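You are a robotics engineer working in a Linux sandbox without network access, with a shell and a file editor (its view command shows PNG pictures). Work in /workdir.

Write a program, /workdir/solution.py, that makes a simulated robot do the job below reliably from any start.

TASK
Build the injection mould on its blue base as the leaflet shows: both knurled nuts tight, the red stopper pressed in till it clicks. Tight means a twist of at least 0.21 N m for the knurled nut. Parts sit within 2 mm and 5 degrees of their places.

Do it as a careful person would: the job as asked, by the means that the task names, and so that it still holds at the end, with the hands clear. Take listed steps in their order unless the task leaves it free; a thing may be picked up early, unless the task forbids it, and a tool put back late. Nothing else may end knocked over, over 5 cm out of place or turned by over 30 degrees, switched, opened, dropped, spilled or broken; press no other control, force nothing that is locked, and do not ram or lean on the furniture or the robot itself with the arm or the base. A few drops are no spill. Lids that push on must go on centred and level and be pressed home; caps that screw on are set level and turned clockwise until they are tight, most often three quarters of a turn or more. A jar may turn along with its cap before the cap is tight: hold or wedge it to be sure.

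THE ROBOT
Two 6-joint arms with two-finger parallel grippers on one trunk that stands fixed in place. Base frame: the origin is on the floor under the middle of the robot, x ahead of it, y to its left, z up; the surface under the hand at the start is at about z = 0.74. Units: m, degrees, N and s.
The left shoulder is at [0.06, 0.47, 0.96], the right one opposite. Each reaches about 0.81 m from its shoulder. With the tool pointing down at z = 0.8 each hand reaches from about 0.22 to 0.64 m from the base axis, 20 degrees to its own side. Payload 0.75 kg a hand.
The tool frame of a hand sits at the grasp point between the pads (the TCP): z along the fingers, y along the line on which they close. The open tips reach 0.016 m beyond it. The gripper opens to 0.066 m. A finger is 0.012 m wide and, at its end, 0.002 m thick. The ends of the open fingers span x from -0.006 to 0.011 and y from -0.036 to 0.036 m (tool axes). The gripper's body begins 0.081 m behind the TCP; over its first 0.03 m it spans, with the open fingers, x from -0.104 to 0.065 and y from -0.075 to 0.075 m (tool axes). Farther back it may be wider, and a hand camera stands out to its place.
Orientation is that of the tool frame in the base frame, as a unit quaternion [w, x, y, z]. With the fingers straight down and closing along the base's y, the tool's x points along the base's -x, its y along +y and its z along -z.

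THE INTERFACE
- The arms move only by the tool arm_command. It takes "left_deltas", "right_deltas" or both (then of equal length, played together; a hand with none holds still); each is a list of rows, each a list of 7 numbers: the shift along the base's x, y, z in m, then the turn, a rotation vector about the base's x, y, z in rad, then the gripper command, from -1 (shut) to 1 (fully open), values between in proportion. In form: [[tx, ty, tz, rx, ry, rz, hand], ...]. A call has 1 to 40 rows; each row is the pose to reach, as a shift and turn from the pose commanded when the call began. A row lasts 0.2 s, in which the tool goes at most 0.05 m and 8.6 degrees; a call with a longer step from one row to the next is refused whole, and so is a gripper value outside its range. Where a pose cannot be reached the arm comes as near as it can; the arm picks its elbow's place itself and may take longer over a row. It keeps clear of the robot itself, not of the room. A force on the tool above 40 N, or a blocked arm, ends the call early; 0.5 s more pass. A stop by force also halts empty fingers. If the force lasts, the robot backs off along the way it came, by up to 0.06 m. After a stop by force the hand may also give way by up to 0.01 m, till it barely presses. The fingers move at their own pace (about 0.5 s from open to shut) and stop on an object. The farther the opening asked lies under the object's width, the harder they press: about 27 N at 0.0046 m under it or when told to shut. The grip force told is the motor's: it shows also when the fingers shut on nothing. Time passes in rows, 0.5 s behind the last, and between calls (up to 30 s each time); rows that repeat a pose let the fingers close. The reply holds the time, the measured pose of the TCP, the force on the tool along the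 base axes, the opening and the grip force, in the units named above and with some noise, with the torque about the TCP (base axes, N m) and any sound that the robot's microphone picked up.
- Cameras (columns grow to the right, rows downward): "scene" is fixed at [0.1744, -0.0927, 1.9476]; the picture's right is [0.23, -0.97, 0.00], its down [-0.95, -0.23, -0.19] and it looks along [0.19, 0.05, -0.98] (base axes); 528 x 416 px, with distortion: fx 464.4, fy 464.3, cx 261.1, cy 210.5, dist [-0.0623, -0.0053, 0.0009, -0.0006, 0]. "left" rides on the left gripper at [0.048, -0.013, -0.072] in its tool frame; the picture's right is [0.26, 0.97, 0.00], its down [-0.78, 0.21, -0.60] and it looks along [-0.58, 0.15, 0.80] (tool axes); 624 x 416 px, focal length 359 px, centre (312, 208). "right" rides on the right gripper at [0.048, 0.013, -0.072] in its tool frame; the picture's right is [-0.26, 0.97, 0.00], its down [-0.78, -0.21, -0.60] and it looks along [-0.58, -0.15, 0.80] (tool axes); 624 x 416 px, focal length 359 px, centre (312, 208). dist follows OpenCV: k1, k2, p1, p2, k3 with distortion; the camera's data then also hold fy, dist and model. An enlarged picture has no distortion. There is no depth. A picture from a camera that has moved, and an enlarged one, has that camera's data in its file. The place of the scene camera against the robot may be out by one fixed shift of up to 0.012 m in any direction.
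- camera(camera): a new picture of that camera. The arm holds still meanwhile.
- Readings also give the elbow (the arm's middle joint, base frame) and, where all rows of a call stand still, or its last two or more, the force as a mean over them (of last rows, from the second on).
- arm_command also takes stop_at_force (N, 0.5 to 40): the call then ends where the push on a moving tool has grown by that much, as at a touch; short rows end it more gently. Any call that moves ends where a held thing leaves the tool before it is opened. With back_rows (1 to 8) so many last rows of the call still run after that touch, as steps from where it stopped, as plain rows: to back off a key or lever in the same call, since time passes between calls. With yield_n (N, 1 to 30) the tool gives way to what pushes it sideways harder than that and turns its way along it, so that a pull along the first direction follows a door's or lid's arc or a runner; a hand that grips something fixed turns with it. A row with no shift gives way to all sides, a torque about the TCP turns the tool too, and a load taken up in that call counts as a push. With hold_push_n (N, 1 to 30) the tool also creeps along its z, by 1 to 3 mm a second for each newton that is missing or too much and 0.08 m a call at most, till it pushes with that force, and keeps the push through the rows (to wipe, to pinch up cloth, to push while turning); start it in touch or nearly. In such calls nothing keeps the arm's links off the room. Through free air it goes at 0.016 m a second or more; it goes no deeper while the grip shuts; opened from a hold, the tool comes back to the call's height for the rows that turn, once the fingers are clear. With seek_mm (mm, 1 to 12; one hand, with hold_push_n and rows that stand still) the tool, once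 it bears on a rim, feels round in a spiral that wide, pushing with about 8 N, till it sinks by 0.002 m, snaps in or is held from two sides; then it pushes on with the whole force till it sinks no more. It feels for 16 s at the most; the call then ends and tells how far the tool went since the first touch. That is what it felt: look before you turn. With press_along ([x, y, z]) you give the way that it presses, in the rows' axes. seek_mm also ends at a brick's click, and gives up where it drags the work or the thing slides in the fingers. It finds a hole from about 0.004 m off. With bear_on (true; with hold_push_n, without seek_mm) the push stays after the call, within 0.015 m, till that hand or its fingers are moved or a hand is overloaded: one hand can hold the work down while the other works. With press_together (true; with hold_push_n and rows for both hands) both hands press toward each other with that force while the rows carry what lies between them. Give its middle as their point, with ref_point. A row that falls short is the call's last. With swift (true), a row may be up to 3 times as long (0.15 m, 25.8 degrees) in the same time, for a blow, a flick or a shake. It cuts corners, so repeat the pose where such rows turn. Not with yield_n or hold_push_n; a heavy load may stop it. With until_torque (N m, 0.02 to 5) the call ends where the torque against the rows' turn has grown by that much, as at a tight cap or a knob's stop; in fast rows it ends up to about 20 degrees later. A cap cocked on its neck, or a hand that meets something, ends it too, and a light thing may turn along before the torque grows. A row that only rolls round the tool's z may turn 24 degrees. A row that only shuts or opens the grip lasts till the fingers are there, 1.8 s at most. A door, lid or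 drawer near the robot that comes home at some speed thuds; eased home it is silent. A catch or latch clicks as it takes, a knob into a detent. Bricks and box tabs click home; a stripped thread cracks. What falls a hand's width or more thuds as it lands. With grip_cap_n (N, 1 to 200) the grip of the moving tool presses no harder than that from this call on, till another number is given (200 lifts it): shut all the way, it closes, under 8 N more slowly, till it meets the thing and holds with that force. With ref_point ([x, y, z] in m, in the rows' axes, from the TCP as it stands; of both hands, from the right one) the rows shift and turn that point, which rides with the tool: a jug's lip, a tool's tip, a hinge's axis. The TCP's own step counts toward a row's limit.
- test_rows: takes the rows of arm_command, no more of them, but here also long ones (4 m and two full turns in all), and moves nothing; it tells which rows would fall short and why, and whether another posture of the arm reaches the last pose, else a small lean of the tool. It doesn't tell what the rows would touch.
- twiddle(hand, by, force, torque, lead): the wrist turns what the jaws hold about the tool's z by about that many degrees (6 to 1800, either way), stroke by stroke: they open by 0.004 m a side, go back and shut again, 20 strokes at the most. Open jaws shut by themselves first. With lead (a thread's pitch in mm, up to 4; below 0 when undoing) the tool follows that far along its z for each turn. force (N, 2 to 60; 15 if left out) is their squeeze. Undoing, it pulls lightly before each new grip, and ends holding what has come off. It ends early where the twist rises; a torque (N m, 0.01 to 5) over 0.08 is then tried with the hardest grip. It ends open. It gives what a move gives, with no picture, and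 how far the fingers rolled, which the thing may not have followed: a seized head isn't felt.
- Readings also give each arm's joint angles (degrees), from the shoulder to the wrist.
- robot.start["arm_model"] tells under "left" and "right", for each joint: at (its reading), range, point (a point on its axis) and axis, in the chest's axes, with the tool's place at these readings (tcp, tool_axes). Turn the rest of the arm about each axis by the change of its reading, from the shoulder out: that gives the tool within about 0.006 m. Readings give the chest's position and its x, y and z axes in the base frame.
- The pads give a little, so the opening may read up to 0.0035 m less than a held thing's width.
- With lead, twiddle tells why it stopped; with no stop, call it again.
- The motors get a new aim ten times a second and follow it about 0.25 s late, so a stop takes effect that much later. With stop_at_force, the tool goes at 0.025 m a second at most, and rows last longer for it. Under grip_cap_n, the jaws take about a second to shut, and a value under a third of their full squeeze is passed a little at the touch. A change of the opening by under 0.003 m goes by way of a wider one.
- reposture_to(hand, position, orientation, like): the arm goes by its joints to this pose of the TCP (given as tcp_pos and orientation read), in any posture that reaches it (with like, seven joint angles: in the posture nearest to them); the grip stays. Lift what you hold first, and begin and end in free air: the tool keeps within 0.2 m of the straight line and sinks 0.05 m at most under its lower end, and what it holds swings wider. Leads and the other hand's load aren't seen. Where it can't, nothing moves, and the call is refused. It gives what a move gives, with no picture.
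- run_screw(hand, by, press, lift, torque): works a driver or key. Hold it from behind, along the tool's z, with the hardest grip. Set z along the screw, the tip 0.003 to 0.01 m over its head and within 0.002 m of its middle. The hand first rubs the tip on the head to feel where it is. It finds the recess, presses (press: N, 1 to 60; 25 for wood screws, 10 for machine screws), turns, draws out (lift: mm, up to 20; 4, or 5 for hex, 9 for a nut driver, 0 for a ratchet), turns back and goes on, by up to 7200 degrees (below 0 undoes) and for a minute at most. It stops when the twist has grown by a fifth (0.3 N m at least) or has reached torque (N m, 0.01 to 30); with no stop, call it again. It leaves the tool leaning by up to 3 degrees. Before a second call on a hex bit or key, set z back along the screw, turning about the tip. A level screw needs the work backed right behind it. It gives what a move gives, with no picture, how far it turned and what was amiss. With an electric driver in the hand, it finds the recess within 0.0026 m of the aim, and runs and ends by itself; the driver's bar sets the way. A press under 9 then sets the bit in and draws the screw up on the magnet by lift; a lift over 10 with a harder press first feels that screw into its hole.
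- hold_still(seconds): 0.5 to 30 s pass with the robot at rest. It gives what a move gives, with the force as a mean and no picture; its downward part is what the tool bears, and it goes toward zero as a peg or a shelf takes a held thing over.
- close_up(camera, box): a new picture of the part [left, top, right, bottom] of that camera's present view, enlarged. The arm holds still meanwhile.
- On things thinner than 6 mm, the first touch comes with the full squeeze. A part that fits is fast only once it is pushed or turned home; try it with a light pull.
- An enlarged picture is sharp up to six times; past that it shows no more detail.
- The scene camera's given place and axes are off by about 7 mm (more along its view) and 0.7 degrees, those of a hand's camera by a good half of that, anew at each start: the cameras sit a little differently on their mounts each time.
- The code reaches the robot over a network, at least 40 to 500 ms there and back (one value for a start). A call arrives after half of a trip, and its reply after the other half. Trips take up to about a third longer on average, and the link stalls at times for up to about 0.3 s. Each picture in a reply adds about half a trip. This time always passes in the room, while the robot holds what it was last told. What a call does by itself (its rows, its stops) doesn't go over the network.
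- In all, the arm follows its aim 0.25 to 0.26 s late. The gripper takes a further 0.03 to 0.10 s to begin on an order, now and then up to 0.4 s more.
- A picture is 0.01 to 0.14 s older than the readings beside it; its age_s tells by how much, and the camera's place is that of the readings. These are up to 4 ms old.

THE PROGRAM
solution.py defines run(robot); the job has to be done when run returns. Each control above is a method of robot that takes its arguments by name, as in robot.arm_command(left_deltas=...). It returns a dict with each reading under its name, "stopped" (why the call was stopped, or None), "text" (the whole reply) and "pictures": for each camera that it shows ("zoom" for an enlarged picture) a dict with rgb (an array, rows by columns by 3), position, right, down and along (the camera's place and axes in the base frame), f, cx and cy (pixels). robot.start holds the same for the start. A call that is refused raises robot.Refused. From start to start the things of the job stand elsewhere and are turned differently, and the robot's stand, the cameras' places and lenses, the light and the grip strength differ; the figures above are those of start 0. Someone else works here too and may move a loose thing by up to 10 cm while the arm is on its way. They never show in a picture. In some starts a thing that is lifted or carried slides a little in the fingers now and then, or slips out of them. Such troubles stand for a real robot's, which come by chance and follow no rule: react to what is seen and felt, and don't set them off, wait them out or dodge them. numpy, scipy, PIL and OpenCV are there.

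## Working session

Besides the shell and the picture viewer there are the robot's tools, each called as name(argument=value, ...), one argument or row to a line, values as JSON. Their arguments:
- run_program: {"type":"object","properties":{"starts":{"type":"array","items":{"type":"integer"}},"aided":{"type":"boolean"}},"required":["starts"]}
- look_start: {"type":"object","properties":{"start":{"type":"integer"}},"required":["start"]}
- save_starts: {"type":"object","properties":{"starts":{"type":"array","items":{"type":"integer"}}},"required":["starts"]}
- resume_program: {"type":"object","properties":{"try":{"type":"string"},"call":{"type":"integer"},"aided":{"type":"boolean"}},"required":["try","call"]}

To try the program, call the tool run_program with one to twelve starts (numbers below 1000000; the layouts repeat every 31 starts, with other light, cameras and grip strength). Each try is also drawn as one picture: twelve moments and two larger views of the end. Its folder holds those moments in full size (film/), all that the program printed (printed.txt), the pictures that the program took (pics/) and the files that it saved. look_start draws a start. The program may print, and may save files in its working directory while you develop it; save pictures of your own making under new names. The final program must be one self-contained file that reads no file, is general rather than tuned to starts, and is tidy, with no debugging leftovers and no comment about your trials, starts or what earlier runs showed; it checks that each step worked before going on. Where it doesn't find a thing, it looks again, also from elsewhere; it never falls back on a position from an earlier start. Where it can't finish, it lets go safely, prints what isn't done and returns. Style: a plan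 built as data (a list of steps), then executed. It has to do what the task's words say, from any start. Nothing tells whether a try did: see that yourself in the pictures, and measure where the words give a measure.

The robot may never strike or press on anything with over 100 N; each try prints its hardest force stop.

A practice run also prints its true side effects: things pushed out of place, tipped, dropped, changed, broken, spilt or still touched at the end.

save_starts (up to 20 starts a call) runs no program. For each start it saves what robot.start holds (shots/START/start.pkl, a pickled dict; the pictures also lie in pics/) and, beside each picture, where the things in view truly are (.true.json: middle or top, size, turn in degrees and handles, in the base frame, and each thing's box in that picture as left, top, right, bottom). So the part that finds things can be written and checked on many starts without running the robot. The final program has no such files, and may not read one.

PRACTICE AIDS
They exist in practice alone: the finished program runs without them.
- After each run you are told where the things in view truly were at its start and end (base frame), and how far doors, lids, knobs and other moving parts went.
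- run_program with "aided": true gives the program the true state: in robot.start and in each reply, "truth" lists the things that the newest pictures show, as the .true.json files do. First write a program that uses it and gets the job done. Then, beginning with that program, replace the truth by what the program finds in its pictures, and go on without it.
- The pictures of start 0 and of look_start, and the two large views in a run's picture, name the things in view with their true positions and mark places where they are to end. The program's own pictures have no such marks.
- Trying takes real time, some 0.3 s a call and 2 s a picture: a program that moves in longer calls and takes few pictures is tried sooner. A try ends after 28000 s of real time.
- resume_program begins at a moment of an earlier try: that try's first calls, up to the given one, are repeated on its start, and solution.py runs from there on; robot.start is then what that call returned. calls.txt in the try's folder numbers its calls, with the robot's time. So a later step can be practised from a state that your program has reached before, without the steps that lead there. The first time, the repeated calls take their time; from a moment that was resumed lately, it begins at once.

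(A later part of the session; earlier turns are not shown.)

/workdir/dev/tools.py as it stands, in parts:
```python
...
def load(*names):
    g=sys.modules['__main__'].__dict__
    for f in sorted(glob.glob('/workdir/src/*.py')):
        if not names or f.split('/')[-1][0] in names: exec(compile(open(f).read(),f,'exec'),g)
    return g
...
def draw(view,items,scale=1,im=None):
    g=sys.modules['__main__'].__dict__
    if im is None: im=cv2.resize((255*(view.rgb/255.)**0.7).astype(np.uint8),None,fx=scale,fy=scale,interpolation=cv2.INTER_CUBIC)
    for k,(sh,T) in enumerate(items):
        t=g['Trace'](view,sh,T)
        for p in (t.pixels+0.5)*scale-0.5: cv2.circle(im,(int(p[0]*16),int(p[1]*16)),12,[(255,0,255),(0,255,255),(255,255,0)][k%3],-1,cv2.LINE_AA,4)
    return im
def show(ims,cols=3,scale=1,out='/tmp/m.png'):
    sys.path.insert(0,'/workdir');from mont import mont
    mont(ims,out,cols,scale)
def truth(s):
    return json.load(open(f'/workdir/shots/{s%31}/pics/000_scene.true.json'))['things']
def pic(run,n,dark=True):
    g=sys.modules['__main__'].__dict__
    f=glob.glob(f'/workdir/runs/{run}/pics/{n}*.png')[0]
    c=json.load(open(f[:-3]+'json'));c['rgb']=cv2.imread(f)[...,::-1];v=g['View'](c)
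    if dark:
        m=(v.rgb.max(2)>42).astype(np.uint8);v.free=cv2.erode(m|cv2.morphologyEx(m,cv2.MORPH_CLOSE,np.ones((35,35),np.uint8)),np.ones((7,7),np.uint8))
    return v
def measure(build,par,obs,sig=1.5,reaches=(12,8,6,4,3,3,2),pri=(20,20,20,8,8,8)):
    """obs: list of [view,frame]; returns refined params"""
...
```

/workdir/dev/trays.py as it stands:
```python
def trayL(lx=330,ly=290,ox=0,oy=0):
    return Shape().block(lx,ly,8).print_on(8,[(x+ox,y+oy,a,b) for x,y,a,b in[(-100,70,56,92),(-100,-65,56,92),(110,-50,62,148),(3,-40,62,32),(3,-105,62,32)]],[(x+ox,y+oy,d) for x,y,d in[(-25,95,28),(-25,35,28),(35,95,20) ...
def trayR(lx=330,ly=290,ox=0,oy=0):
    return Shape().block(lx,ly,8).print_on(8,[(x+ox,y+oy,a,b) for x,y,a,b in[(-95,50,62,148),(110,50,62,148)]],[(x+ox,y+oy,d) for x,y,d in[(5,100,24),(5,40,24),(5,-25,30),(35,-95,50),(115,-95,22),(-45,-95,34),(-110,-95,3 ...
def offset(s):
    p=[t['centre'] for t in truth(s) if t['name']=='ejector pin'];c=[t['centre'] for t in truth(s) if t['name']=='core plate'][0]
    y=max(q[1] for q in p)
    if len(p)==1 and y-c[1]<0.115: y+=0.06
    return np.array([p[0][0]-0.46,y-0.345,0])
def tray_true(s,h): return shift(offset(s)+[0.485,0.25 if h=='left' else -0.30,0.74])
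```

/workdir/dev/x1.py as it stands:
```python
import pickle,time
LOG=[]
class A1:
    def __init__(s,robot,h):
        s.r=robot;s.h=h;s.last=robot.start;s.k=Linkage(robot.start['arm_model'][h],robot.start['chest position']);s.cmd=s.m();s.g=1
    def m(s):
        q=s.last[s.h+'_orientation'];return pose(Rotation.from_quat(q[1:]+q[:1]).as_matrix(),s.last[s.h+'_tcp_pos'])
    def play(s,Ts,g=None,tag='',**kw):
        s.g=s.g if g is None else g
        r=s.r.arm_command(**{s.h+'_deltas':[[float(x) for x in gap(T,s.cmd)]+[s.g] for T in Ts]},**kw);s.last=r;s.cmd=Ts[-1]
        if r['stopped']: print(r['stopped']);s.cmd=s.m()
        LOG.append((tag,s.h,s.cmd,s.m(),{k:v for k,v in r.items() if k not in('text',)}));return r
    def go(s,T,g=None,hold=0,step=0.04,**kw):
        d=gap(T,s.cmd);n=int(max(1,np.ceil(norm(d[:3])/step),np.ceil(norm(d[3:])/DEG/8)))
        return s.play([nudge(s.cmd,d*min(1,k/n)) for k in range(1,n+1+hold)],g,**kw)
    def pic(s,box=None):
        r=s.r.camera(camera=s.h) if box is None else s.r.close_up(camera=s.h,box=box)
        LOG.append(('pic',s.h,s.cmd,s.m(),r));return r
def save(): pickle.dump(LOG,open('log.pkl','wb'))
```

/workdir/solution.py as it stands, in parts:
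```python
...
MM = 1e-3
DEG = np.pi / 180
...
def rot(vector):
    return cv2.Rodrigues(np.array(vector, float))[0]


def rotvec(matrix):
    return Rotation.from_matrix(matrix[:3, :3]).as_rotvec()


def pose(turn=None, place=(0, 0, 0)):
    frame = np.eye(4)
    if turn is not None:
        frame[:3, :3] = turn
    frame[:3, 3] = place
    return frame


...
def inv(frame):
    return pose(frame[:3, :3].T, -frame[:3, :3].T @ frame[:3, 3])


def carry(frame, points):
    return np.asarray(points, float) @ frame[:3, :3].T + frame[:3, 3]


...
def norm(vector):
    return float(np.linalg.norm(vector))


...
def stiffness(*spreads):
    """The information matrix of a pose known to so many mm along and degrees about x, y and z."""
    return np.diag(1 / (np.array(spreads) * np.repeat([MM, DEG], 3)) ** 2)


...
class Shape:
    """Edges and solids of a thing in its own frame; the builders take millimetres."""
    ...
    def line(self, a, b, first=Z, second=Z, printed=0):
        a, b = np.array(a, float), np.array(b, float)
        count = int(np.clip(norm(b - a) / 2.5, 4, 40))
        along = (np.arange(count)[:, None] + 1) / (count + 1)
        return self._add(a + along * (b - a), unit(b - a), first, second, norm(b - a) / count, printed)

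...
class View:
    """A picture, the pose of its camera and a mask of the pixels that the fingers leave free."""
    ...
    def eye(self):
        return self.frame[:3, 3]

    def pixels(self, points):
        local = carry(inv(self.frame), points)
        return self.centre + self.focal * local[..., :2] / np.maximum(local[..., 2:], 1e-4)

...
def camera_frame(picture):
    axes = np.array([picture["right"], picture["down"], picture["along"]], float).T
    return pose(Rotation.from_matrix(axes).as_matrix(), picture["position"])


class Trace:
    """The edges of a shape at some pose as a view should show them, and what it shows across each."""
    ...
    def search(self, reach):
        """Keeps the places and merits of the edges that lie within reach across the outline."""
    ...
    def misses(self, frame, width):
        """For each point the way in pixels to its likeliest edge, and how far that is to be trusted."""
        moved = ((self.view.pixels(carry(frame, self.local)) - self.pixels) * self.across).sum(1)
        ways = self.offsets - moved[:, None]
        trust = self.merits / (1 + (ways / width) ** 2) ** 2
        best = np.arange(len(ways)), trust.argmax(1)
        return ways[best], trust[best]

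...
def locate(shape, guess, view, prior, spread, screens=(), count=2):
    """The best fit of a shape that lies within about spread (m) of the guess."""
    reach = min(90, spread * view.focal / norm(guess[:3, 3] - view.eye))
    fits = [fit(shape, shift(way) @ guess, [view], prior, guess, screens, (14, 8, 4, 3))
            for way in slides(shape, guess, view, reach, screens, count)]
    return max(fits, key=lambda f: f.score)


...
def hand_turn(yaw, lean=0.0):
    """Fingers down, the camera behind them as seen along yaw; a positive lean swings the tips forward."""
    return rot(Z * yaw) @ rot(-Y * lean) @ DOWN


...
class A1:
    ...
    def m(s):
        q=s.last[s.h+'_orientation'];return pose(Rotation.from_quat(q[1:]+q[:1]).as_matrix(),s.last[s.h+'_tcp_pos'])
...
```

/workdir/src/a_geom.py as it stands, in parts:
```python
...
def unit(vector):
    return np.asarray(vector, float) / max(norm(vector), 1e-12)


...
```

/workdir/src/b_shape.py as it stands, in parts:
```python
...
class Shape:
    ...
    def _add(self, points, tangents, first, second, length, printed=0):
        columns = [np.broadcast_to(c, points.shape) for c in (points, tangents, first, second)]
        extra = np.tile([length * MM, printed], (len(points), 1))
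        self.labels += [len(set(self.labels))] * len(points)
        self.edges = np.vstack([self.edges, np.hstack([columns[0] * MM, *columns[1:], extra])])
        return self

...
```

```bash
cd /workdir
cat > /tmp/a.py <<'EOF'
import sys;sys.path.insert(0,'dev')
from tools import *
load()
from scipy.optimize import least_squares
L=[l for l in pickle.load(open('runs/007_start12/log.pkl','rb')) if l[0]=='pic']
def tool(r,h):
    q=r[h+'_orientation'];return pose(Rotation.from_quat(q[1:]+q[:1]).as_matrix(),r[h+'_tcp_pos'])
def fingers(w,a=5,b=-5,t=1.5,sn=0.38,so=0.25,sf=0.25,si=0.02):
    s=Shape()
    for k in(-1,1):
        f=lambda x,y,z:np.array([x,k*(w/2+y),z])
        for p,q in((f(a,0,16),f(b,0,16)),(f(a,t,16),f(a+30*sn,t+30*so,-14)),(f(b,0,16),f(b-40*sf,40*si,-24))): s.line(p,q,X,X)
    return s
def mount(st,h): return inv(tool(st,h))@camera_frame(st['pictures'][h])
st=pickle.load(open('shots/12/start.pkl','rb'))
obs=[]
for l in L:
    w=l[2][l[1]+'_grip_width']/MM
    if w>30: obs.append((l[1],w,View(l[3]['pictures'][l[1]],mount(st,l[1]))))
x=np.array([5,-5,1.5,.38,.25,.25,.02]+[0]*12,float)
for h,o in(('left',7),('right',13)):
    w,v=[(w,v) for hh,w,v in obs if hh==h][0];r=locate(fingers(w),np.eye(4),v,stiffness(5,5,5,.4,.4,.4),0.01,count=4);x[o:o+3]=r.frame[:3,3]/MM
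def fr(x,h): o=7 if h=='left' else 13;return pose(rot(x[o+3:o+6]*DEG),x[o:o+3]*MM)
for reach in(15,10,6,4,3,2):
    M=[]
    for h,w,v in obs:
        sh=fingers(w,*x[:7]);t=Trace(v,sh,fr(x,h));t.search(reach);wy,tr=t.misses(fr(x,h),reach*.7)
        idx=[np.argmin(np.linalg.norm(sh.edges[:,:3]-p,axis=1)) for p in t.local];M.append((idx,t.pixels+wy[:,None]*t.across,t.across,tr**.5))
    def res(x): return np.concatenate([((v.pixels(carry(fr(x,h),fingers(w,*x[:7]).edges[m[0],:3]))-m[1])*m[2]).sum(1)*m[3] for (h,w,v),m in zip(obs,M)]+[[(x[0]+x[1])*10],x[10:13]*5,x[16:19]*5])
    r=least_squares(res,x,loss='soft_l1');x=r.x
print(x,np.std(r.fun))
O=[]
for s in range(31):
    st=pickle.load(open(f'shots/{s}/start.pkl','rb'))
    for h in('left','right'):
        v=View(st['pictures'][h],mount(st,h));r=locate(fingers(st[h+'_grip_width']/MM,*x[:7]),np.eye(4),v,stiffness(5,5,5,.4,.4,.4),0.012,count=6)
        O.append(np.r_[r.score,r.frame[:3,3]/MM,rotvec(r.frame)/DEG,(inv(r.frame)@v.frame)[:3,3]/MM*[1,1 if h=='right' else -1,1],v.frame[:3,3]/MM*[1,1 if h=='right' else -1,1]])
O=np.array(O);print(np.sort(O[:,0])[:12]);O=O[O[:,0]>.6];print(O.mean(0),O.std(0),O.min(0),O.max(0),sep='\n')
EOF
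python3 /tmp/a.py
```

```text
Traceback (most recent call last):
  File "/tmp/a.py", line 30, in <module>
    r=least_squares(res,x,loss='soft_l1');x=r.x
  File "/tmp/a.py", line 29, in res
    def res(x): return np.concatenate([((v.pixels(carry(fr(x,h),fingers(w,*x[:7]).edges[m[0],:3]))-m[1])*m[2]).sum(1)*m[3] for (h,w,v),m in zip(obs,M)]+[[(x[0]+x[1])*10],x[10:13]*5,x[16:19]*5])
                                                                ~~~~~~~~~~~~~~~~~~~~~~~^^^^^^^^^
IndexError: index 64 is out of bounds for axis 0 with size 64
```

```bash
cd /workdir; python3 - <<'EOF'
s=open('/tmp/a.py').read()
s=s.replace("s.line(p,q,X,X)","s._add(p+np.linspace(.1,.9,12)[:,None]*(q-p),unit(q-p),X,X,norm(q-p)/12)")
open('/tmp/a.py','w').write(s)
EOF
python3 /tmp/a.py 2>&1 | tail -8
```

```text
[ 4.93  -4.93   2.051  0.213  0.414  0.341  0.093  0.504 -2.397  3.677  0.675 -0.027 -0.23   4.495 -0.574  7.045  0.139  0.026 -0.113] 0.23085107044707517
[0.526 0.555 0.593 0.632 0.643 0.656 0.664 0.664 0.674 0.679 0.68  0.689]
[  0.825   3.491   0.236   0.381  -0.014   0.114   0.071  44.992  12.671 -72.605  48.331  12.841 -72.302]
[0.079 3.164 2.728 3.45  0.206 0.16  0.357 3.116 2.612 3.57  0.471 0.473 0.733]
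[  0.632  -1.59   -6.184  -7.564  -0.449  -0.235  -1.189  38.283   6.053 -79.429  47.189  11.754 -73.432]
[  0.88   11.03    6.252   6.921   0.617   0.447   1.234  50.208  18.849 -63.733  49.306  14.012 -71.182]
```

```bash
cd /workdir; df -h . | tail -1
cat > dev/rec.py <<'EOF'


import pickle as _pickle, time as _time, traceback as _tb
class _Rec:
    def __init__(s,robot):
        s._r=robot;s.start=robot.start;s.Refused=robot.Refused;s.log=[('start',{},s._strip(robot.start))];s.t=0
    def _strip(s,r):
        r={k:v for k,v in r.items()}
        r['pictures']={c:{k:v for k,v in p.items() if k!='rgb'} for c,p in r.get('pictures',{}).items()};return r
    def __getattr__(s,n):
        def f(**kw):
            try: r=getattr(s._r,n)(**kw)
            except s._r.Refused as e:
                s.log.append((n,kw,str(e)));raise
            s.log.append((n,kw,s._strip(r)));s.t=r.get('time_s',s.t)
            if r.get('pictures'): _S['pics']+=1
            if r.get('truth'): _S['truth']=r['truth']
            return r
        return f
_S={'pics':0,'notes':[],'lines':[]}
def note(*a,**kw):
    txt=' '.join(np.array2string(x,precision=2,suppress_small=True,max_line_width=300) if isinstance(x,np.ndarray) else '%.2f'%x if isinstance(x,float) else str(x) for x in a)
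    r=_S.get('rec')
    _S['lines'].append('%6.1f c%d p%d %s'%(r.t,len(r.log)-1,_S['pics'],txt) if r else txt)
    if _S.get('echo'): print(_S['lines'][-1])
    if kw: _S['notes'].append((len(r.log)-1 if r else 0,_S['pics'],txt,kw))
_run=run
def run(robot):
    r=_S['rec']=_Rec(robot);t=_time.time();c=_time.process_time()
    try: _run(r)
    except Exception: print(_tb.format_exc()[-900:]);note(_tb.format_exc())
    finally:
        note('real %.0f s cpu %.0f s'%(_time.time()-t,_time.process_time()-c))
        _pickle.dump((r.log,_S['notes']),open('log.pkl','wb'));open('notes.txt','w').write('\n'.join(_S['lines'])+'\n')
EOF
cat >> dev/tools.py <<'EOF'
def runlog(d):
    """[(call, kwargs, reply)], notes; reply pictures carry 'file'"""
    if not d.startswith('/'): d='/workdir/runs/'+d
    log,notes=pickle.load(open(d+'/log.pkl','rb'))
    files=sorted([f for f in glob.glob(d+'/pics/*.png') if not f.split('/')[-1].startswith('000_')],key=lambda f:int(f.split('/')[-1].split('_')[0]));k=0
    for n,kw,r in log:
        if isinstance(r,str): continue
        for c,p in r['pictures'].items():
            if n=='start': p['file']=f'{d}/pics/000_{c}.png'
            else: p['file']=files[k] if k<len(files) else None;k+=1
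    return log,notes
def rgb(p):
    return dict(p,rgb=cv2.imread(p['file'])[...,::-1])
EOF
cat src/[a-d]*.py dev/x1.py > solution.py; cat >> solution.py <<'EOF'
SURVEY=[(0.27,0.02,1.03,0,-20),(0.27,0.20,1.03,0,-20),(0.24,0.40,1.03,10,-12),(0.36,0.42,1.0,20,5),(0.43,0.22,1.0,0,-8),(0.45,0.0,1.0,0,-10),(0.42,-0.03,0.98,80,-10),(0.38,0.27,0.98,-70,0)]
def run(robot):
    A=[A1(robot,'left'),A1(robot,'right')]
    park=lambda a:pose(hand_turn(0),a.k.shoulder*[1,1,0]+[0.22,0,1.05])
    for a in A[::-1]: a.go(park(a),step=0.05-1e-4)
    for a in A:
        for x,y,z,yaw,lean in SURVEY:
            a.go(pose(hand_turn(a.k.side*yaw*DEG,lean*DEG),a.k.shoulder*[1,1,0]+[x,a.k.side*y,z]),hold=1);a.pic()
        a.go(park(a))
    robot.camera(camera='scene')
EOF
cat dev/rec.py >> solution.py
```

```text
/dev/vda        252G  1.7G   80G   3% /
```

run_program(
  starts=[0,1,2,3,4,5,6,7,8,9,10,11],
  aided=true,
)

```text
start 0: the program ran to its end; ended at 47 s after 37 calls; force stops 0; side effects: none; picture: runs/010_start0/film.png
truly, at the start (base frame, m): mould base middle [0.519, -0.026, 0.803], turned -92.0 degrees; ejector plate middle [0.383, 0.091, 0.751], turned 140.0 degrees; retainer plate middle [0.38, 0.319, 0.752], turned -90.0 degrees; core plate middle [0.59, 0.198, 0.756], turned -90.0 degrees; cavity plate middle [0.359, -0.31, 0.758], turned 9.0 degrees; top plate middle [0.591, -0.488, 0.746], turned -178.0 degrees; spacer block middle [0.484, 0.119, 0.769], turned -163.0 degrees; ejector pin middle [0.455, 0.343, 0.779], turned -90.0 degrees; return spring middle [0.531, 0.155, 0.759], turned -46.0 degrees; core insert middle [0.486, 0.451, 0.749], turned -25.0 degrees; guide bush middle [0.487, -0.466, 0.749], turned 179.0 degrees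; spacer block middle [0.377, 0.461, 0.761], turned 106.0 degrees; ejector pin middle [0.455, 0.283, 0.779], turned -90.0 degrees; return spring middle [0.46, 0.405, 0.751], turned -112.0 degrees; core insert middle [0.681, 0.418, 0.749], turned -166.0 degrees; guide bush middle [0.664, -0.191, 0.755], turned 69.0 degrees
truly, at the end (base frame, m): mould base middle [0.519, -0.026, 0.803], turned -92.0 degrees; ejector plate middle [0.383, 0.091, 0.751], turned 140.0 degrees; retainer plate middle [0.38, 0.319, 0.752], turned -90.0 degrees; core plate middle [0.59, 0.198, 0.756], turned -90.0 degrees; cavity plate middle [0.359, -0.31, 0.758], turned 9.0 degrees; top plate middle [0.591, -0.488, 0.746], turned -178.0 degrees; spacer block middle [0.484, 0.119, 0.769], turned -163.0 degrees; ejector pin middle [0.455, 0.343, 0.779], turned -90.0 degrees; return spring middle [0.531, 0.155, 0.759], turned -46.0 degrees; core insert middle [0.486, 0.451, 0.749], turned -25.0 degrees; guide bush middle [0.487, -0.466, 0.749], turned 179.0 degrees; spacer block middle [0.377, 0.461, 0.761], turned 106.0 degrees; ejector pin middle [0.455, 0.283, 0.779], turned -90.0 degrees; return spring middle [0.46, 0.405, 0.751], turned -112.0 degrees; core insert middle [0.681, 0.418, 0.749], turned -166.0 degrees; guide bush middle [0.664, -0.191, 0.755], turned 69.0 degrees

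start 1: the program ran to its end; ended at 50 s after 37 calls; force stops 0; side effects: none; picture: runs/010_start1/film.png
truly, at the start (base frame, m): mould base middle [0.518, -0.015, 0.803], turned -84.0 degrees; ejector plate middle [0.336, 0.093, 0.751], turned -84.0 degrees; retainer plate middle [0.445, 0.457, 0.744], turned 44.0 degrees; core plate middle [0.595, 0.2, 0.756], turned -90.0 degrees; cavity plate middle [0.39, -0.25, 0.758], turned -90.0 degrees; top plate middle [0.566, -0.325, 0.754], turned 80.0 degrees; spacer block middle [0.4, 0.08, 0.766], turned 169.0 degrees; ejector pin middle [0.46, 0.345, 0.779], turned -90.0 degrees; return spring middle [0.659, 0.311, 0.751], turned -143.0 degrees; core insert middle [0.544, 0.3, 0.757], turned 39.0 degrees; guide bush middle [0.648, -0.252, 0.763], turned -25.0 degrees; spacer block middle [0.345, -0.026, 0.761], turned -103.0 degrees; ejector pin middle [0.46, 0.285, 0.779], turned -90.0 degrees; return spring middle [0.575, 0.106, 0.759], turned -56.0 degrees; core insert middle [0.71, 0.313, 0.749], turned 22.0 degrees; guide bush middle [0.679, -0.436, 0.755], turned 78.0 degrees
truly, at the end (base frame, m): mould base middle [0.518, -0.015, 0.803], turned -84.0 degrees; retainer plate middle [0.445, 0.457, 0.744], turned 44.0 degrees; core plate middle [0.595, 0.2, 0.756], turned -90.0 degrees; cavity plate middle [0.39, -0.25, 0.758], turned -90.0 degrees; top plate middle [0.566, -0.325, 0.754], turned 80.0 degrees; ejector pin middle [0.46, 0.345, 0.779], turned -90.0 degrees; return spring middle [0.659, 0.311, 0.751], turned -143.0 degrees; core insert middle [0.544, 0.3, 0.757], turned 39.0 degrees; guide bush middle [0.648, -0.252, 0.763], turned -25.0 degrees; ejector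 pin middle [0.46, 0.285, 0.779], turned -90.0 degrees; core insert middle [0.71, 0.313, 0.749], turned 22.0 degrees; guide bush middle [0.679, -0.436, 0.755], turned 78.0 degrees; locating ring middle [0.305, -0.325, 0.75], turned 77.0 degrees; knurled nut middle [0.455, -0.5, 0.747], turned -96.0 degrees; knurled nut middle [0.46, -0.441, 0.755], turned -126.0 degrees; dust stopper middle [0.352, -0.433, 0.757], turned -49.0 degrees

start 2: the program ran to its end; ended at 46 s after 37 calls; force stops 0; side effects: none; picture: runs/010_start2/film.png
truly, at the start (base frame, m): mould base middle [0.566, -0.035, 0.803], turned -90.0 degrees; ejector plate middle [0.389, 0.127, 0.753], turned 2.0 degrees; retainer plate middle [0.435, 0.32, 0.752], turned -90.0 degrees; core plate middle [0.624, 0.171, 0.756], turned -98.0 degrees; cavity plate middle [0.44, -0.25, 0.758], turned -90.0 degrees; top plate middle [0.735, -0.314, 0.751], turned -159.0 degrees; spacer block middle [0.47, 0.053, 0.761], turned 155.0 degrees; ejector pin middle [0.51, 0.345, 0.779], turned -90.0 degrees; return spring middle [0.743, 0.347, 0.751], turned -178.0 degrees; core insert middle [0.525, 0.144, 0.757], turned -17.0 degrees; guide bush middle [0.503, -0.367, 0.763], turned -16.0 degrees; spacer block middle [0.387, -0.068, 0.761], turned 36.0 degrees; ejector pin middle [0.51, 0.285, 0.779], turned -90.0 degrees; return spring middle [0.527, 0.414, 0.751], turned 22.0 degrees; core insert middle [0.693, 0.329, 0.757], turned 77.0 degrees; guide bush middle [0.392, -0.006, 0.755], turned -43.0 degrees
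truly, at the end (base frame, m): mould base middle [0.566, -0.035, 0.803], turned -90.0 degrees; ejector plate middle [0.389, 0.127, 0.753], turned 2.0 degrees; retainer plate middle [0.435, 0.32, 0.752], turned -90.0 degrees; core plate middle [0.624, 0.171, 0.756], turned -98.0 degrees; cavity plate middle [0.44, -0.25, 0.758], turned -90.0 degrees; top plate middle [0.735, -0.314, 0.751], turned -159.0 degrees; spacer block middle [0.47, 0.053, 0.761], turned 155.0 degrees; ejector pin middle [0.51, 0.345, 0.779], turned -90.0 degrees; return spring middle [0.743, 0.347, 0.751], turned -178.0 degrees; core insert middle [0.525, 0.144, 0.757], turned -17.0 degrees; guide bush middle [0.503, -0.367, 0.763], turned -16.0 degrees; spacer block middle [0.387, -0.068, 0.761], turned 36.0 degrees; ejector pin middle [0.51, 0.285, 0.779], turned -90.0 degrees; return spring middle [0.527, 0.414, 0.751], turned 22.0 degrees; core insert middle [0.693, 0.329, 0.757], turned 77.0 degrees; guide bush middle [0.392, -0.006, 0.755], turned -43.0 degrees

start 3: the program ran to its end; ended at 49 s after 37 calls; force stops 0; side effects: none; picture: runs/010_start3/film.png
truly, at the start (base frame, m): mould base middle [0.514, -0.025, 0.803], turned -90.0 degrees; ejector plate middle [0.385, 0.185, 0.753], turned -90.0 degrees; retainer plate middle [0.385, 0.32, 0.752], turned -90.0 degrees; core plate middle [0.595, 0.2, 0.756], turned -90.0 degrees; cavity plate middle [0.39, -0.25, 0.758], turned -90.0 degrees; top plate middle [0.651, -0.317, 0.754], turned 24.0 degrees; spacer block middle [0.488, 0.21, 0.769], turned -90.0 degrees; ejector pin middle [0.46, 0.345, 0.779], turned -90.0 degrees; return spring middle [0.695, 0.313, 0.751], turned 119.0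 degrees; core insert middle [0.446, 0.423, 0.749], turned -117.0 degrees; guide bush middle [0.392, 0.03, 0.755], turned -52.0 degrees; spacer block middle [0.488, 0.145, 0.769], turned -90.0 degrees; ejector pin middle [0.46, 0.285, 0.779], turned -90.0 degrees; return spring middle [0.625, 0.063, 0.751], turned 129.0 degrees; core insert middle [0.585, 0.326, 0.757], turned 45.0 degrees; guide bush middle [0.347, 0.037, 0.755], turned -108.0 degrees
truly, at the end (base frame, m): mould base middle [0.514, -0.025, 0.803], turned -90.0 degrees; ejector plate middle [0.385, 0.185, 0.753], turned -90.0 degrees; retainer plate middle [0.385, 0.32, 0.752], turned -90.0 degrees; core plate middle [0.595, 0.2, 0.756], turned -90.0 degrees; cavity plate middle [0.39, -0.25, 0.758], turned -90.0 degrees; top plate middle [0.651, -0.317, 0.754], turned 24.0 degrees; spacer block middle [0.488, 0.21, 0.769], turned -90.0 degrees; ejector pin middle [0.46, 0.345, 0.779], turned -90.0 degrees; return spring middle [0.695, 0.313, 0.751], turned 119.0 degrees; core insert middle [0.446, 0.423, 0.749], turned -117.0 degrees; guide bush middle [0.392, 0.03, 0.755], turned -52.0 degrees; spacer block middle [0.488, 0.145, 0.769], turned -90.0 degrees; ejector pin middle [0.46, 0.285, 0.779], turned -90.0 degrees; return spring middle [0.625, 0.063, 0.751], turned 129.0 degrees; core insert middle [0.585, 0.326, 0.757], turned 45.0 degrees; guide bush middle [0.347, 0.037, 0.755], turned -108.0 degrees

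start 4: the program ran to its end; ended at 56 s after 37 calls; force stops 0; side effects: none; picture: runs/010_start4/film.png
truly, at the start (base frame, m): mould base middle [0.538, -0.133, 0.803], turned -106.0 degrees; ejector plate middle [0.435, 0.085, 0.753], turned -90.0 degrees; retainer plate middle [0.435, 0.22, 0.752], turned -90.0 degrees; core plate middle [0.645, 0.1, 0.756], turned -90.0 degrees; cavity plate middle [0.373, -0.305, 0.758], turned 74.0 degrees; top plate middle [0.645, -0.35, 0.754], turned -90.0 degrees; spacer block middle [0.516, 0.04, 0.769], turned 180.0 degrees; ejector pin middle [0.51, 0.245, 0.779], turned -90.0 degrees; return spring middle [0.726, 0.347, 0.751], turned -105.0 degrees; core insert middle [0.459, 0.306, 0.752], turned 97.0 degrees; guide bush middle [0.384, -0.568, 0.749], turned 0.0 degrees; spacer block middle [0.395, -0.036, 0.753], turned 82.0 degrees; ejector pin middle [0.51, 0.185, 0.779], turned -90.0 degrees; return spring middle [0.589, 0.009, 0.759], turned 104.0 degrees; core insert middle [0.65, 0.226, 0.757], turned -68.0 degrees; guide bush middle [0.341, -0.476, 0.755], turned 64.0 degrees
truly, at the end (base frame, m): mould base middle [0.538, -0.133, 0.803], turned -106.0 degrees; retainer plate middle [0.435, 0.22, 0.752], turned -90.0 degrees; core plate middle [0.645, 0.1, 0.756], turned -90.0 degrees; cavity plate middle [0.373, -0.305, 0.758], turned 74.0 degrees; top plate middle [0.645, -0.35, 0.754], turned -90.0 degrees; spacer block middle [0.516, 0.04, 0.769], turned 180.0 degrees; ejector pin middle [0.51, 0.245, 0.779], turned -90.0 degrees; return spring middle [0.726, 0.347, 0.751], turned -105.0 degrees; core insert middle [0.459, 0.306, 0.752], turned 97.0 degrees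; guide bush middle [0.384, -0.568, 0.749], turned 0.0 degrees; spacer block middle [0.395, -0.036, 0.753], turned 82.0 degrees; ejector pin middle [0.51, 0.185, 0.779], turned -90.0 degrees; return spring middle [0.589, 0.009, 0.759], turned 104.0 degrees; core insert middle [0.65, 0.226, 0.757], turned -68.0 degrees; guide bush middle [0.341, -0.476, 0.755], turned 64.0 degrees; sprue bush middle [0.448, -0.434, 0.764], turned 32.0 degrees

start 5: the program ran to its end; ended at 47 s after 37 calls; force stops 0; side effects: none; picture: runs/010_start5/film.png
truly, at the start (base frame, m): mould base middle [0.484, -0.08, 0.803], turned -85.0 degrees; ejector plate middle [0.385, 0.135, 0.753], turned -90.0 degrees; retainer plate middle [0.385, 0.27, 0.752], turned -90.0 degrees; core plate middle [0.595, 0.15, 0.756], turned -90.0 degrees; cavity plate middle [0.39, -0.3, 0.758], turned -90.0 degrees; top plate middle [0.678, -0.389, 0.752], turned -179.0 degrees; spacer block middle [0.515, 0.084, 0.769], turned 17.0 degrees; ejector pin middle [0.46, 0.295, 0.779], turned -90.0 degrees; return spring middle [0.447, 0.06, 0.759], turned 99.0 degrees; core insert middle [0.372, 0.417, 0.749], turned 68.0 degrees; guide bush middle [0.289, -0.476, 0.755], turned -141.0 degrees; spacer block middle [0.336, -0.037, 0.761], turned 58.0 degrees; ejector pin middle [0.46, 0.235, 0.779], turned -90.0 degrees; return spring middle [0.682, 0.251, 0.751], turned -159.0 degrees; core insert middle [0.42, 0.373, 0.749], turned -111.0 degrees; guide bush middle [0.448, -0.386, 0.763], turned 69.0 degrees
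truly, at the end (base frame, m): mould base middle [0.484, -0.08, 0.803], turned -85.0 degrees; ejector plate middle [0.385, 0.135, 0.753], turned -90.0 degrees; retainer plate middle [0.385, 0.27, 0.752], turned -90.0 degrees; core plate middle [0.595, 0.15, 0.756], turned -90.0 degrees; cavity plate middle [0.39, -0.3, 0.758], turned -90.0 degrees; top plate middle [0.678, -0.389, 0.752], turned -179.0 degrees; spacer block middle [0.515, 0.084, 0.769], turned 17.0 degrees; ejector pin middle [0.46, 0.295, 0.779], turned -90.0 degrees; return spring middle [0.447, 0.06, 0.759], turned 99.0 degrees; core insert middle [0.372, 0.417, 0.749], turned 68.0 degrees; guide bush middle [0.289, -0.476, 0.755], turned -141.0 degrees; spacer block middle [0.336, -0.037, 0.761], turned 58.0 degrees; ejector pin middle [0.46, 0.235, 0.779], turned -90.0 degrees; return spring middle [0.682, 0.251, 0.751], turned -159.0 degrees; core insert middle [0.42, 0.373, 0.749], turned -111.0 degrees; guide bush middle [0.448, -0.386, 0.763], turned 69.0 degrees

start 6: the program ran to its end; ended at 65 s after 37 calls; force stops 0; side effects: none; picture: runs/010_start6/film.png
truly, at the start (base frame, m): mould base middle [0.501, -0.068, 0.803], turned -76.0 degrees; ejector plate middle [0.325, 0.017, 0.749], turned 53.0 degrees; retainer plate middle [0.486, 0.416, 0.744], turned -18.0 degrees; core plate middle [0.595, 0.15, 0.756], turned -90.0 degrees; cavity plate middle [0.39, -0.3, 0.758], turned -90.0 degrees; top plate middle [0.595, -0.3, 0.754], turned -90.0 degrees; spacer block middle [0.488, 0.16, 0.769], turned -90.0 degrees; return spring middle [0.518, 0.095, 0.759], turned 128.0 degrees; core insert middle [0.684, 0.253, 0.749], turned 154.0 degrees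; guide bush middle [0.305, -0.289, 0.755], turned -55.0 degrees; spacer block middle [0.416, 0.071, 0.769], turned -67.0 degrees; ejector pin middle [0.46, 0.235, 0.779], turned -90.0 degrees; return spring middle [0.686, 0.371, 0.751], turned -54.0 degrees; core insert middle [0.606, 0.265, 0.757], turned 98.0 degrees; guide bush middle [0.343, -0.533, 0.755], turned -102.0 degrees; sprue bush middle [0.603, -0.408, 0.764], turned -12.0 degrees
truly, at the end (base frame, m): mould base middle [0.501, -0.068, 0.803], turned -76.0 degrees; ejector plate middle [0.325, 0.017, 0.749], turned 53.0 degrees; retainer plate middle [0.486, 0.416, 0.744], turned -18.0 degrees; core plate middle [0.595, 0.15, 0.756], turned -90.0 degrees; cavity plate middle [0.39, -0.3, 0.758], turned -90.0 degrees; top plate middle [0.595, -0.3, 0.754], turned -90.0 degrees; spacer block middle [0.488, 0.16, 0.769], turned -90.0 degrees; ejector pin middle [0.46, 0.295, 0.779], turned -90.0 degrees; return spring middle [0.518, 0.095, 0.759], turned 128.0 degrees; core insert middle [0.684, 0.253, 0.749], turned 154.0 degrees; guide bush middle [0.305, -0.289, 0.755], turned -55.0 degrees; spacer block middle [0.416, 0.071, 0.769], turned -67.0 degrees; ejector pin middle [0.46, 0.235, 0.779], turned -90.0 degrees; core insert middle [0.606, 0.265, 0.757], turned 98.0 degrees; guide bush middle [0.343, -0.533, 0.755], turned -102.0 degrees; sprue bush middle [0.603, -0.408, 0.764], turned -12.0 degrees

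start 7: the program ran to its end; ended at 54 s after 37 calls; force stops 0; side effects: none; picture: runs/010_start7/film.png
truly, at the start (base frame, m): mould base middle [0.526, -0.138, 0.803], turned -90.0 degrees; ejector plate middle [0.385, 0.085, 0.753], turned -90.0 degrees; retainer plate middle [0.385, 0.22, 0.752], turned -90.0 degrees; core plate middle [0.595, 0.1, 0.756], turned -90.0 degrees; cavity plate middle [0.39, -0.35, 0.758], turned -90.0 degrees; top plate middle [0.595, -0.35, 0.754], turned -90.0 degrees; spacer block middle [0.512, -0.004, 0.768], turned 62.0 degrees; ejector pin middle [0.46, 0.245, 0.779], turned -90.0 degrees; return spring middle [0.635, 0.233, 0.759], turned 33.0 degrees; core insert middle [0.542, 0.158, 0.757], turned 83.0 degrees; guide bush middle [0.292, -0.362, 0.755], turned -92.0 degrees; spacer block middle [0.694, 0.264, 0.761], turned 15.0 degrees; ejector pin middle [0.46, 0.185, 0.779], turned -90.0 degrees; return spring middle [0.416, 0.333, 0.751], turned -112.0 degrees; core insert middle [0.441, 0.051, 0.757], turned -54.0 degrees; guide bush middle [0.392, -0.555, 0.755], turned 1.0 degrees
truly, at the end (base frame, m): mould base middle [0.526, -0.138, 0.803], turned -90.0 degrees; ejector plate middle [0.385, 0.085, 0.753], turned -90.0 degrees; retainer plate middle [0.385, 0.22, 0.752], turned -90.0 degrees; core plate middle [0.595, 0.1, 0.756], turned -90.0 degrees; cavity plate middle [0.39, -0.35, 0.758], turned -90.0 degrees; top plate middle [0.595, -0.35, 0.754], turned -90.0 degrees; spacer block middle [0.512, -0.004, 0.768], turned 62.0 degrees; ejector pin middle [0.46, 0.245, 0.779], turned -90.0 degrees; return spring middle [0.635, 0.233, 0.759], turned 33.0 degrees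; guide bush middle [0.292, -0.362, 0.755], turned -92.0 degrees; spacer block middle [0.694, 0.264, 0.761], turned 15.0 degrees; return spring middle [0.416, 0.333, 0.751], turned -112.0 degrees; core insert middle [0.441, 0.051, 0.757], turned -54.0 degrees; guide bush middle [0.392, -0.555, 0.755], turned 1.0 degrees; sprue bush middle [0.33, -0.304, 0.764], turned -85.0 degrees; locating ring middle [0.742, -0.432, 0.745], turned 52.0 degrees

start 8: the program ran to its end; ended at 57 s after 37 calls; force stops 0; side effects: none; picture: runs/010_start8/film.png
truly, at the start (base frame, m): mould base middle [0.511, -0.036, 0.803], turned -92.0 degrees; ejector plate middle [0.385, 0.185, 0.753], turned -90.0 degrees; retainer plate middle [0.385, 0.32, 0.752], turned -90.0 degrees; core plate middle [0.555, 0.177, 0.756], turned -83.0 degrees; cavity plate middle [0.39, -0.25, 0.758], turned -90.0 degrees; top plate middle [0.595, -0.25, 0.754], turned -90.0 degrees; spacer block middle [0.39, 0.465, 0.761], turned 34.0 degrees; ejector pin middle [0.46, 0.345, 0.779], turned -90.0 degrees; return spring middle [0.74, 0.328, 0.751], turned -100.0 degrees; core insert middle [0.49, 0.109, 0.757], turned 152.0 degrees; guide bush middle [0.445, -0.328, 0.763], turned 134.0 degrees; spacer block middle [0.334, -0.061, 0.761], turned 141.0 degrees; ejector pin middle [0.46, 0.285, 0.779], turned -90.0 degrees; return spring middle [0.636, 0.308, 0.759], turned 150.0 degrees; core insert middle [0.381, 0.416, 0.75], turned -4.0 degrees; guide bush middle [0.575, -0.433, 0.763], turned -10.0 degrees
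truly, at the end (base frame, m): mould base middle [0.511, -0.036, 0.803], turned -92.0 degrees; ejector plate middle [0.385, 0.185, 0.753], turned -90.0 degrees; retainer plate middle [0.385, 0.32, 0.752], turned -90.0 degrees; core plate middle [0.555, 0.177, 0.756], turned -83.0 degrees; cavity plate middle [0.39, -0.25, 0.758], turned -90.0 degrees; top plate middle [0.595, -0.25, 0.754], turned -90.0 degrees; spacer block middle [0.39, 0.465, 0.761], turned 34.0 degrees; ejector pin middle [0.46, 0.345, 0.779], turned -90.0 degrees; guide bush middle [0.445, -0.328, 0.763], turned 134.0 degrees; spacer block middle [0.334, -0.061, 0.761], turned 141.0 degrees; ejector pin middle [0.46, 0.285, 0.779], turned -90.0 degrees; core insert middle [0.381, 0.416, 0.75], turned -4.0 degrees; guide bush middle [0.575, -0.433, 0.763], turned -10.0 degrees; sprue bush middle [0.381, -0.362, 0.764], turned 176.0 degrees; locating ring middle [0.395, -0.476, 0.745], turned -13.0 degrees; knurled nut middle [0.659, -0.338, 0.752], turned 113.0 degrees

start 9: the program ran to its end; ended at 53 s after 37 calls; force stops 0; side effects: none; picture: runs/010_start9/film.png
truly, at the start (base frame, m): mould base middle [0.547, -0.04, 0.803], turned -86.0 degrees; ejector plate middle [0.435, 0.185, 0.753], turned -90.0 degrees; retainer plate middle [0.435, 0.32, 0.752], turned -90.0 degrees; core plate middle [0.645, 0.2, 0.756], turned -90.0 degrees; cavity plate middle [0.44, -0.25, 0.758], turned -90.0 degrees; top plate middle [0.437, -0.478, 0.746], turned -177.0 degrees; spacer block middle [0.443, 0.048, 0.761], turned 129.0 degrees; ejector pin middle [0.51, 0.345, 0.779], turned -90.0 degrees; return spring middle [0.741, 0.371, 0.751], turned 109.0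 degrees; core insert middle [0.445, 0.424, 0.749], turned -79.0 degrees; guide bush middle [0.371, -0.045, 0.755], turned -39.0 degrees; spacer block middle [0.575, 0.073, 0.762], turned -84.0 degrees; ejector pin middle [0.51, 0.285, 0.779], turned -90.0 degrees; return spring middle [0.584, 0.275, 0.759], turned 158.0 degrees; core insert middle [0.531, 0.406, 0.749], turned -163.0 degrees; guide bush middle [0.34, -0.332, 0.749], turned -88.0 degrees
truly, at the end (base frame, m): mould base middle [0.547, -0.04, 0.803], turned -86.0 degrees; ejector plate middle [0.435, 0.185, 0.753], turned -90.0 degrees; retainer plate middle [0.435, 0.32, 0.752], turned -90.0 degrees; core plate middle [0.645, 0.2, 0.756], turned -90.0 degrees; cavity plate middle [0.44, -0.25, 0.758], turned -90.0 degrees; top plate middle [0.437, -0.478, 0.746], turned -177.0 degrees; ejector pin middle [0.51, 0.345, 0.779], turned -90.0 degrees; return spring middle [0.741, 0.371, 0.751], turned 109.0 degrees; core insert middle [0.445, 0.424, 0.749], turned -79.0 degrees; ejector pin middle [0.51, 0.285, 0.779], turned -90.0 degrees; return spring middle [0.584, 0.275, 0.759], turned 158.0 degrees; core insert middle [0.531, 0.406, 0.749], turned -163.0 degrees; guide bush middle [0.34, -0.332, 0.749], turned -88.0 degrees; sprue bush middle [0.677, -0.166, 0.764], turned 167.0 degrees; locating ring middle [0.391, -0.399, 0.753], turned 103.0 degrees; knurled nut middle [0.617, -0.307, 0.755], turned -30.0 degrees

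start 10: the program ran to its end; ended at 49 s after 37 calls; force stops 0; side effects: none; picture: runs/010_start10/film.png
truly, at the start (base frame, m): mould base middle [0.561, 0.035, 0.803], turned -94.0 degrees; ejector plate middle [0.435, 0.235, 0.753], turned -90.0 degrees; retainer plate middle [0.44, 0.475, 0.749], turned -153.0 degrees; core plate middle [0.645, 0.25, 0.756], turned -90.0 degrees; cavity plate middle [0.44, -0.2, 0.758], turned -90.0 degrees; top plate middle [0.687, -0.26, 0.754], turned 85.0 degrees; spacer block middle [0.736, 0.373, 0.761], turned 169.0 degrees; ejector pin middle [0.51, 0.395, 0.779], turned -90.0 degrees; core insert middle [0.477, 0.159, 0.757], turned 108.0 degrees; guide bush middle [0.484, -0.431, 0.755], turned -142.0 degrees; spacer block middle [0.396, 0.065, 0.761], turned 81.0 degrees; return spring middle [0.582, 0.259, 0.759], turned -51.0 degrees; core insert middle [0.637, 0.352, 0.757], turned -166.0 degrees; guide bush middle [0.346, -0.335, 0.749], turned 87.0 degrees; sprue bush middle [0.618, -0.287, 0.764], turned -152.0 degrees; locating ring middle [0.654, -0.387, 0.753], turned 149.0 degrees
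truly, at the end (base frame, m): mould base middle [0.561, 0.035, 0.803], turned -94.0 degrees; ejector plate middle [0.435, 0.235, 0.753], turned -90.0 degrees; retainer plate middle [0.44, 0.475, 0.749], turned -153.0 degrees; core plate middle [0.645, 0.25, 0.756], turned -90.0 degrees; cavity plate middle [0.44, -0.2, 0.758], turned -90.0 degrees; top plate middle [0.687, -0.26, 0.754], turned 85.0 degrees; spacer block middle [0.736, 0.373, 0.761], turned 169.0 degrees; ejector pin middle [0.51, 0.395, 0.779], turned -90.0 degrees; return spring middle [0.518, 0.465, 0.751], turned 92.0 degrees; core insert middle [0.477, 0.159, 0.757], turned 108.0 degrees; guide bush middle [0.484, -0.431, 0.755], turned -142.0 degrees; spacer block middle [0.396, 0.065, 0.761], turned 81.0 degrees; ejector pin middle [0.51, 0.335, 0.779], turned -90.0 degrees; return spring middle [0.582, 0.259, 0.759], turned -51.0 degrees; core insert middle [0.637, 0.352, 0.757], turned -166.0 degrees; guide bush middle [0.346, -0.335, 0.749], turned 87.0 degrees

start 11: the program ran to its end; ended at 47 s after 37 calls; force stops 0; side effects: none; picture: runs/010_start11/film.png
truly, at the start (base frame, m): mould base middle [0.521, -0.013, 0.803], turned -87.0 degrees; ejector plate middle [0.337, 0.108, 0.753], turned 178.0 degrees; retainer plate middle [0.385, 0.32, 0.752], turned -90.0 degrees; core plate middle [0.595, 0.2, 0.756], turned -90.0 degrees; cavity plate middle [0.512, -0.473, 0.754], turned 173.0 degrees; top plate middle [0.653, -0.286, 0.754], turned 171.0 degrees; spacer block middle [0.366, 0.444, 0.761], turned 98.0 degrees; ejector pin middle [0.46, 0.345, 0.779], turned -90.0 degrees; return spring middle [0.432, 0.06, 0.751], turned -135.0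 degrees; core insert middle [0.555, 0.316, 0.757], turned 43.0 degrees; guide bush middle [0.338, 0.037, 0.755], turned 96.0 degrees; spacer block middle [0.457, 0.131, 0.769], turned 176.0 degrees; ejector pin middle [0.46, 0.285, 0.779], turned -90.0 degrees; return spring middle [0.428, 0.394, 0.759], turned -21.0 degrees; core insert middle [0.687, 0.338, 0.749], turned -33.0 degrees; guide bush middle [0.678, -0.396, 0.749], turned 93.0 degrees
truly, at the end (base frame, m): mould base middle [0.521, -0.013, 0.803], turned -87.0 degrees; ejector plate middle [0.337, 0.108, 0.753], turned 178.0 degrees; retainer plate middle [0.385, 0.32, 0.752], turned -90.0 degrees; core plate middle [0.595, 0.2, 0.756], turned -90.0 degrees; cavity plate middle [0.512, -0.473, 0.754], turned 173.0 degrees; top plate middle [0.653, -0.286, 0.754], turned 171.0 degrees; spacer block middle [0.366, 0.444, 0.761], turned 98.0 degrees; ejector pin middle [0.46, 0.345, 0.779], turned -90.0 degrees; core insert middle [0.555, 0.316, 0.757], turned 43.0 degrees; ejector pin middle [0.46, 0.285, 0.779], turned -90.0 degrees; return spring middle [0.428, 0.394, 0.759], turned -21.0 degrees; core insert middle [0.687, 0.338, 0.749], turned -33.0 degrees; guide bush middle [0.678, -0.396, 0.749], turned 93.0 degrees; sprue bush middle [0.643, -0.177, 0.764], turned 162.0 degrees; locating ring middle [0.337, -0.27, 0.753], turned 146.0 degrees; knurled nut middle [0.397, -0.492, 0.747], turned 10.0 degrees
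```

```bash
cd /workdir; cat runs/010_*/notes.txt; stat -c %y runs/010_*/notes.txt | cut -c12-19 | tr '\n' ' '
```

```text
  46.4 c37 p17 real 65 s cpu 0 s
  50.1 c37 p17 real 63 s cpu 0 s
  48.8 c37 p17 real 59 s cpu 0 s
  47.3 c37 p17 real 58 s cpu 0 s
  46.2 c37 p17 real 66 s cpu 0 s
  48.6 c37 p17 real 66 s cpu 0 s
  55.8 c37 p17 real 70 s cpu 0 s
  46.9 c37 p17 real 64 s cpu 0 s
  64.4 c37 p17 real 85 s cpu 0 s
  53.9 c37 p17 real 63 s cpu 0 s
  56.2 c37 p17 real 65 s cpu 0 s
  52.7 c37 p17 real 66 s cpu 0 s
22:17:25 22:18:21 22:19:07 22:19:07 22:17:26 22:17:28 22:18:27 22:18:22 22:17:46 22:19:14 22:19:15 22:18:23 
```

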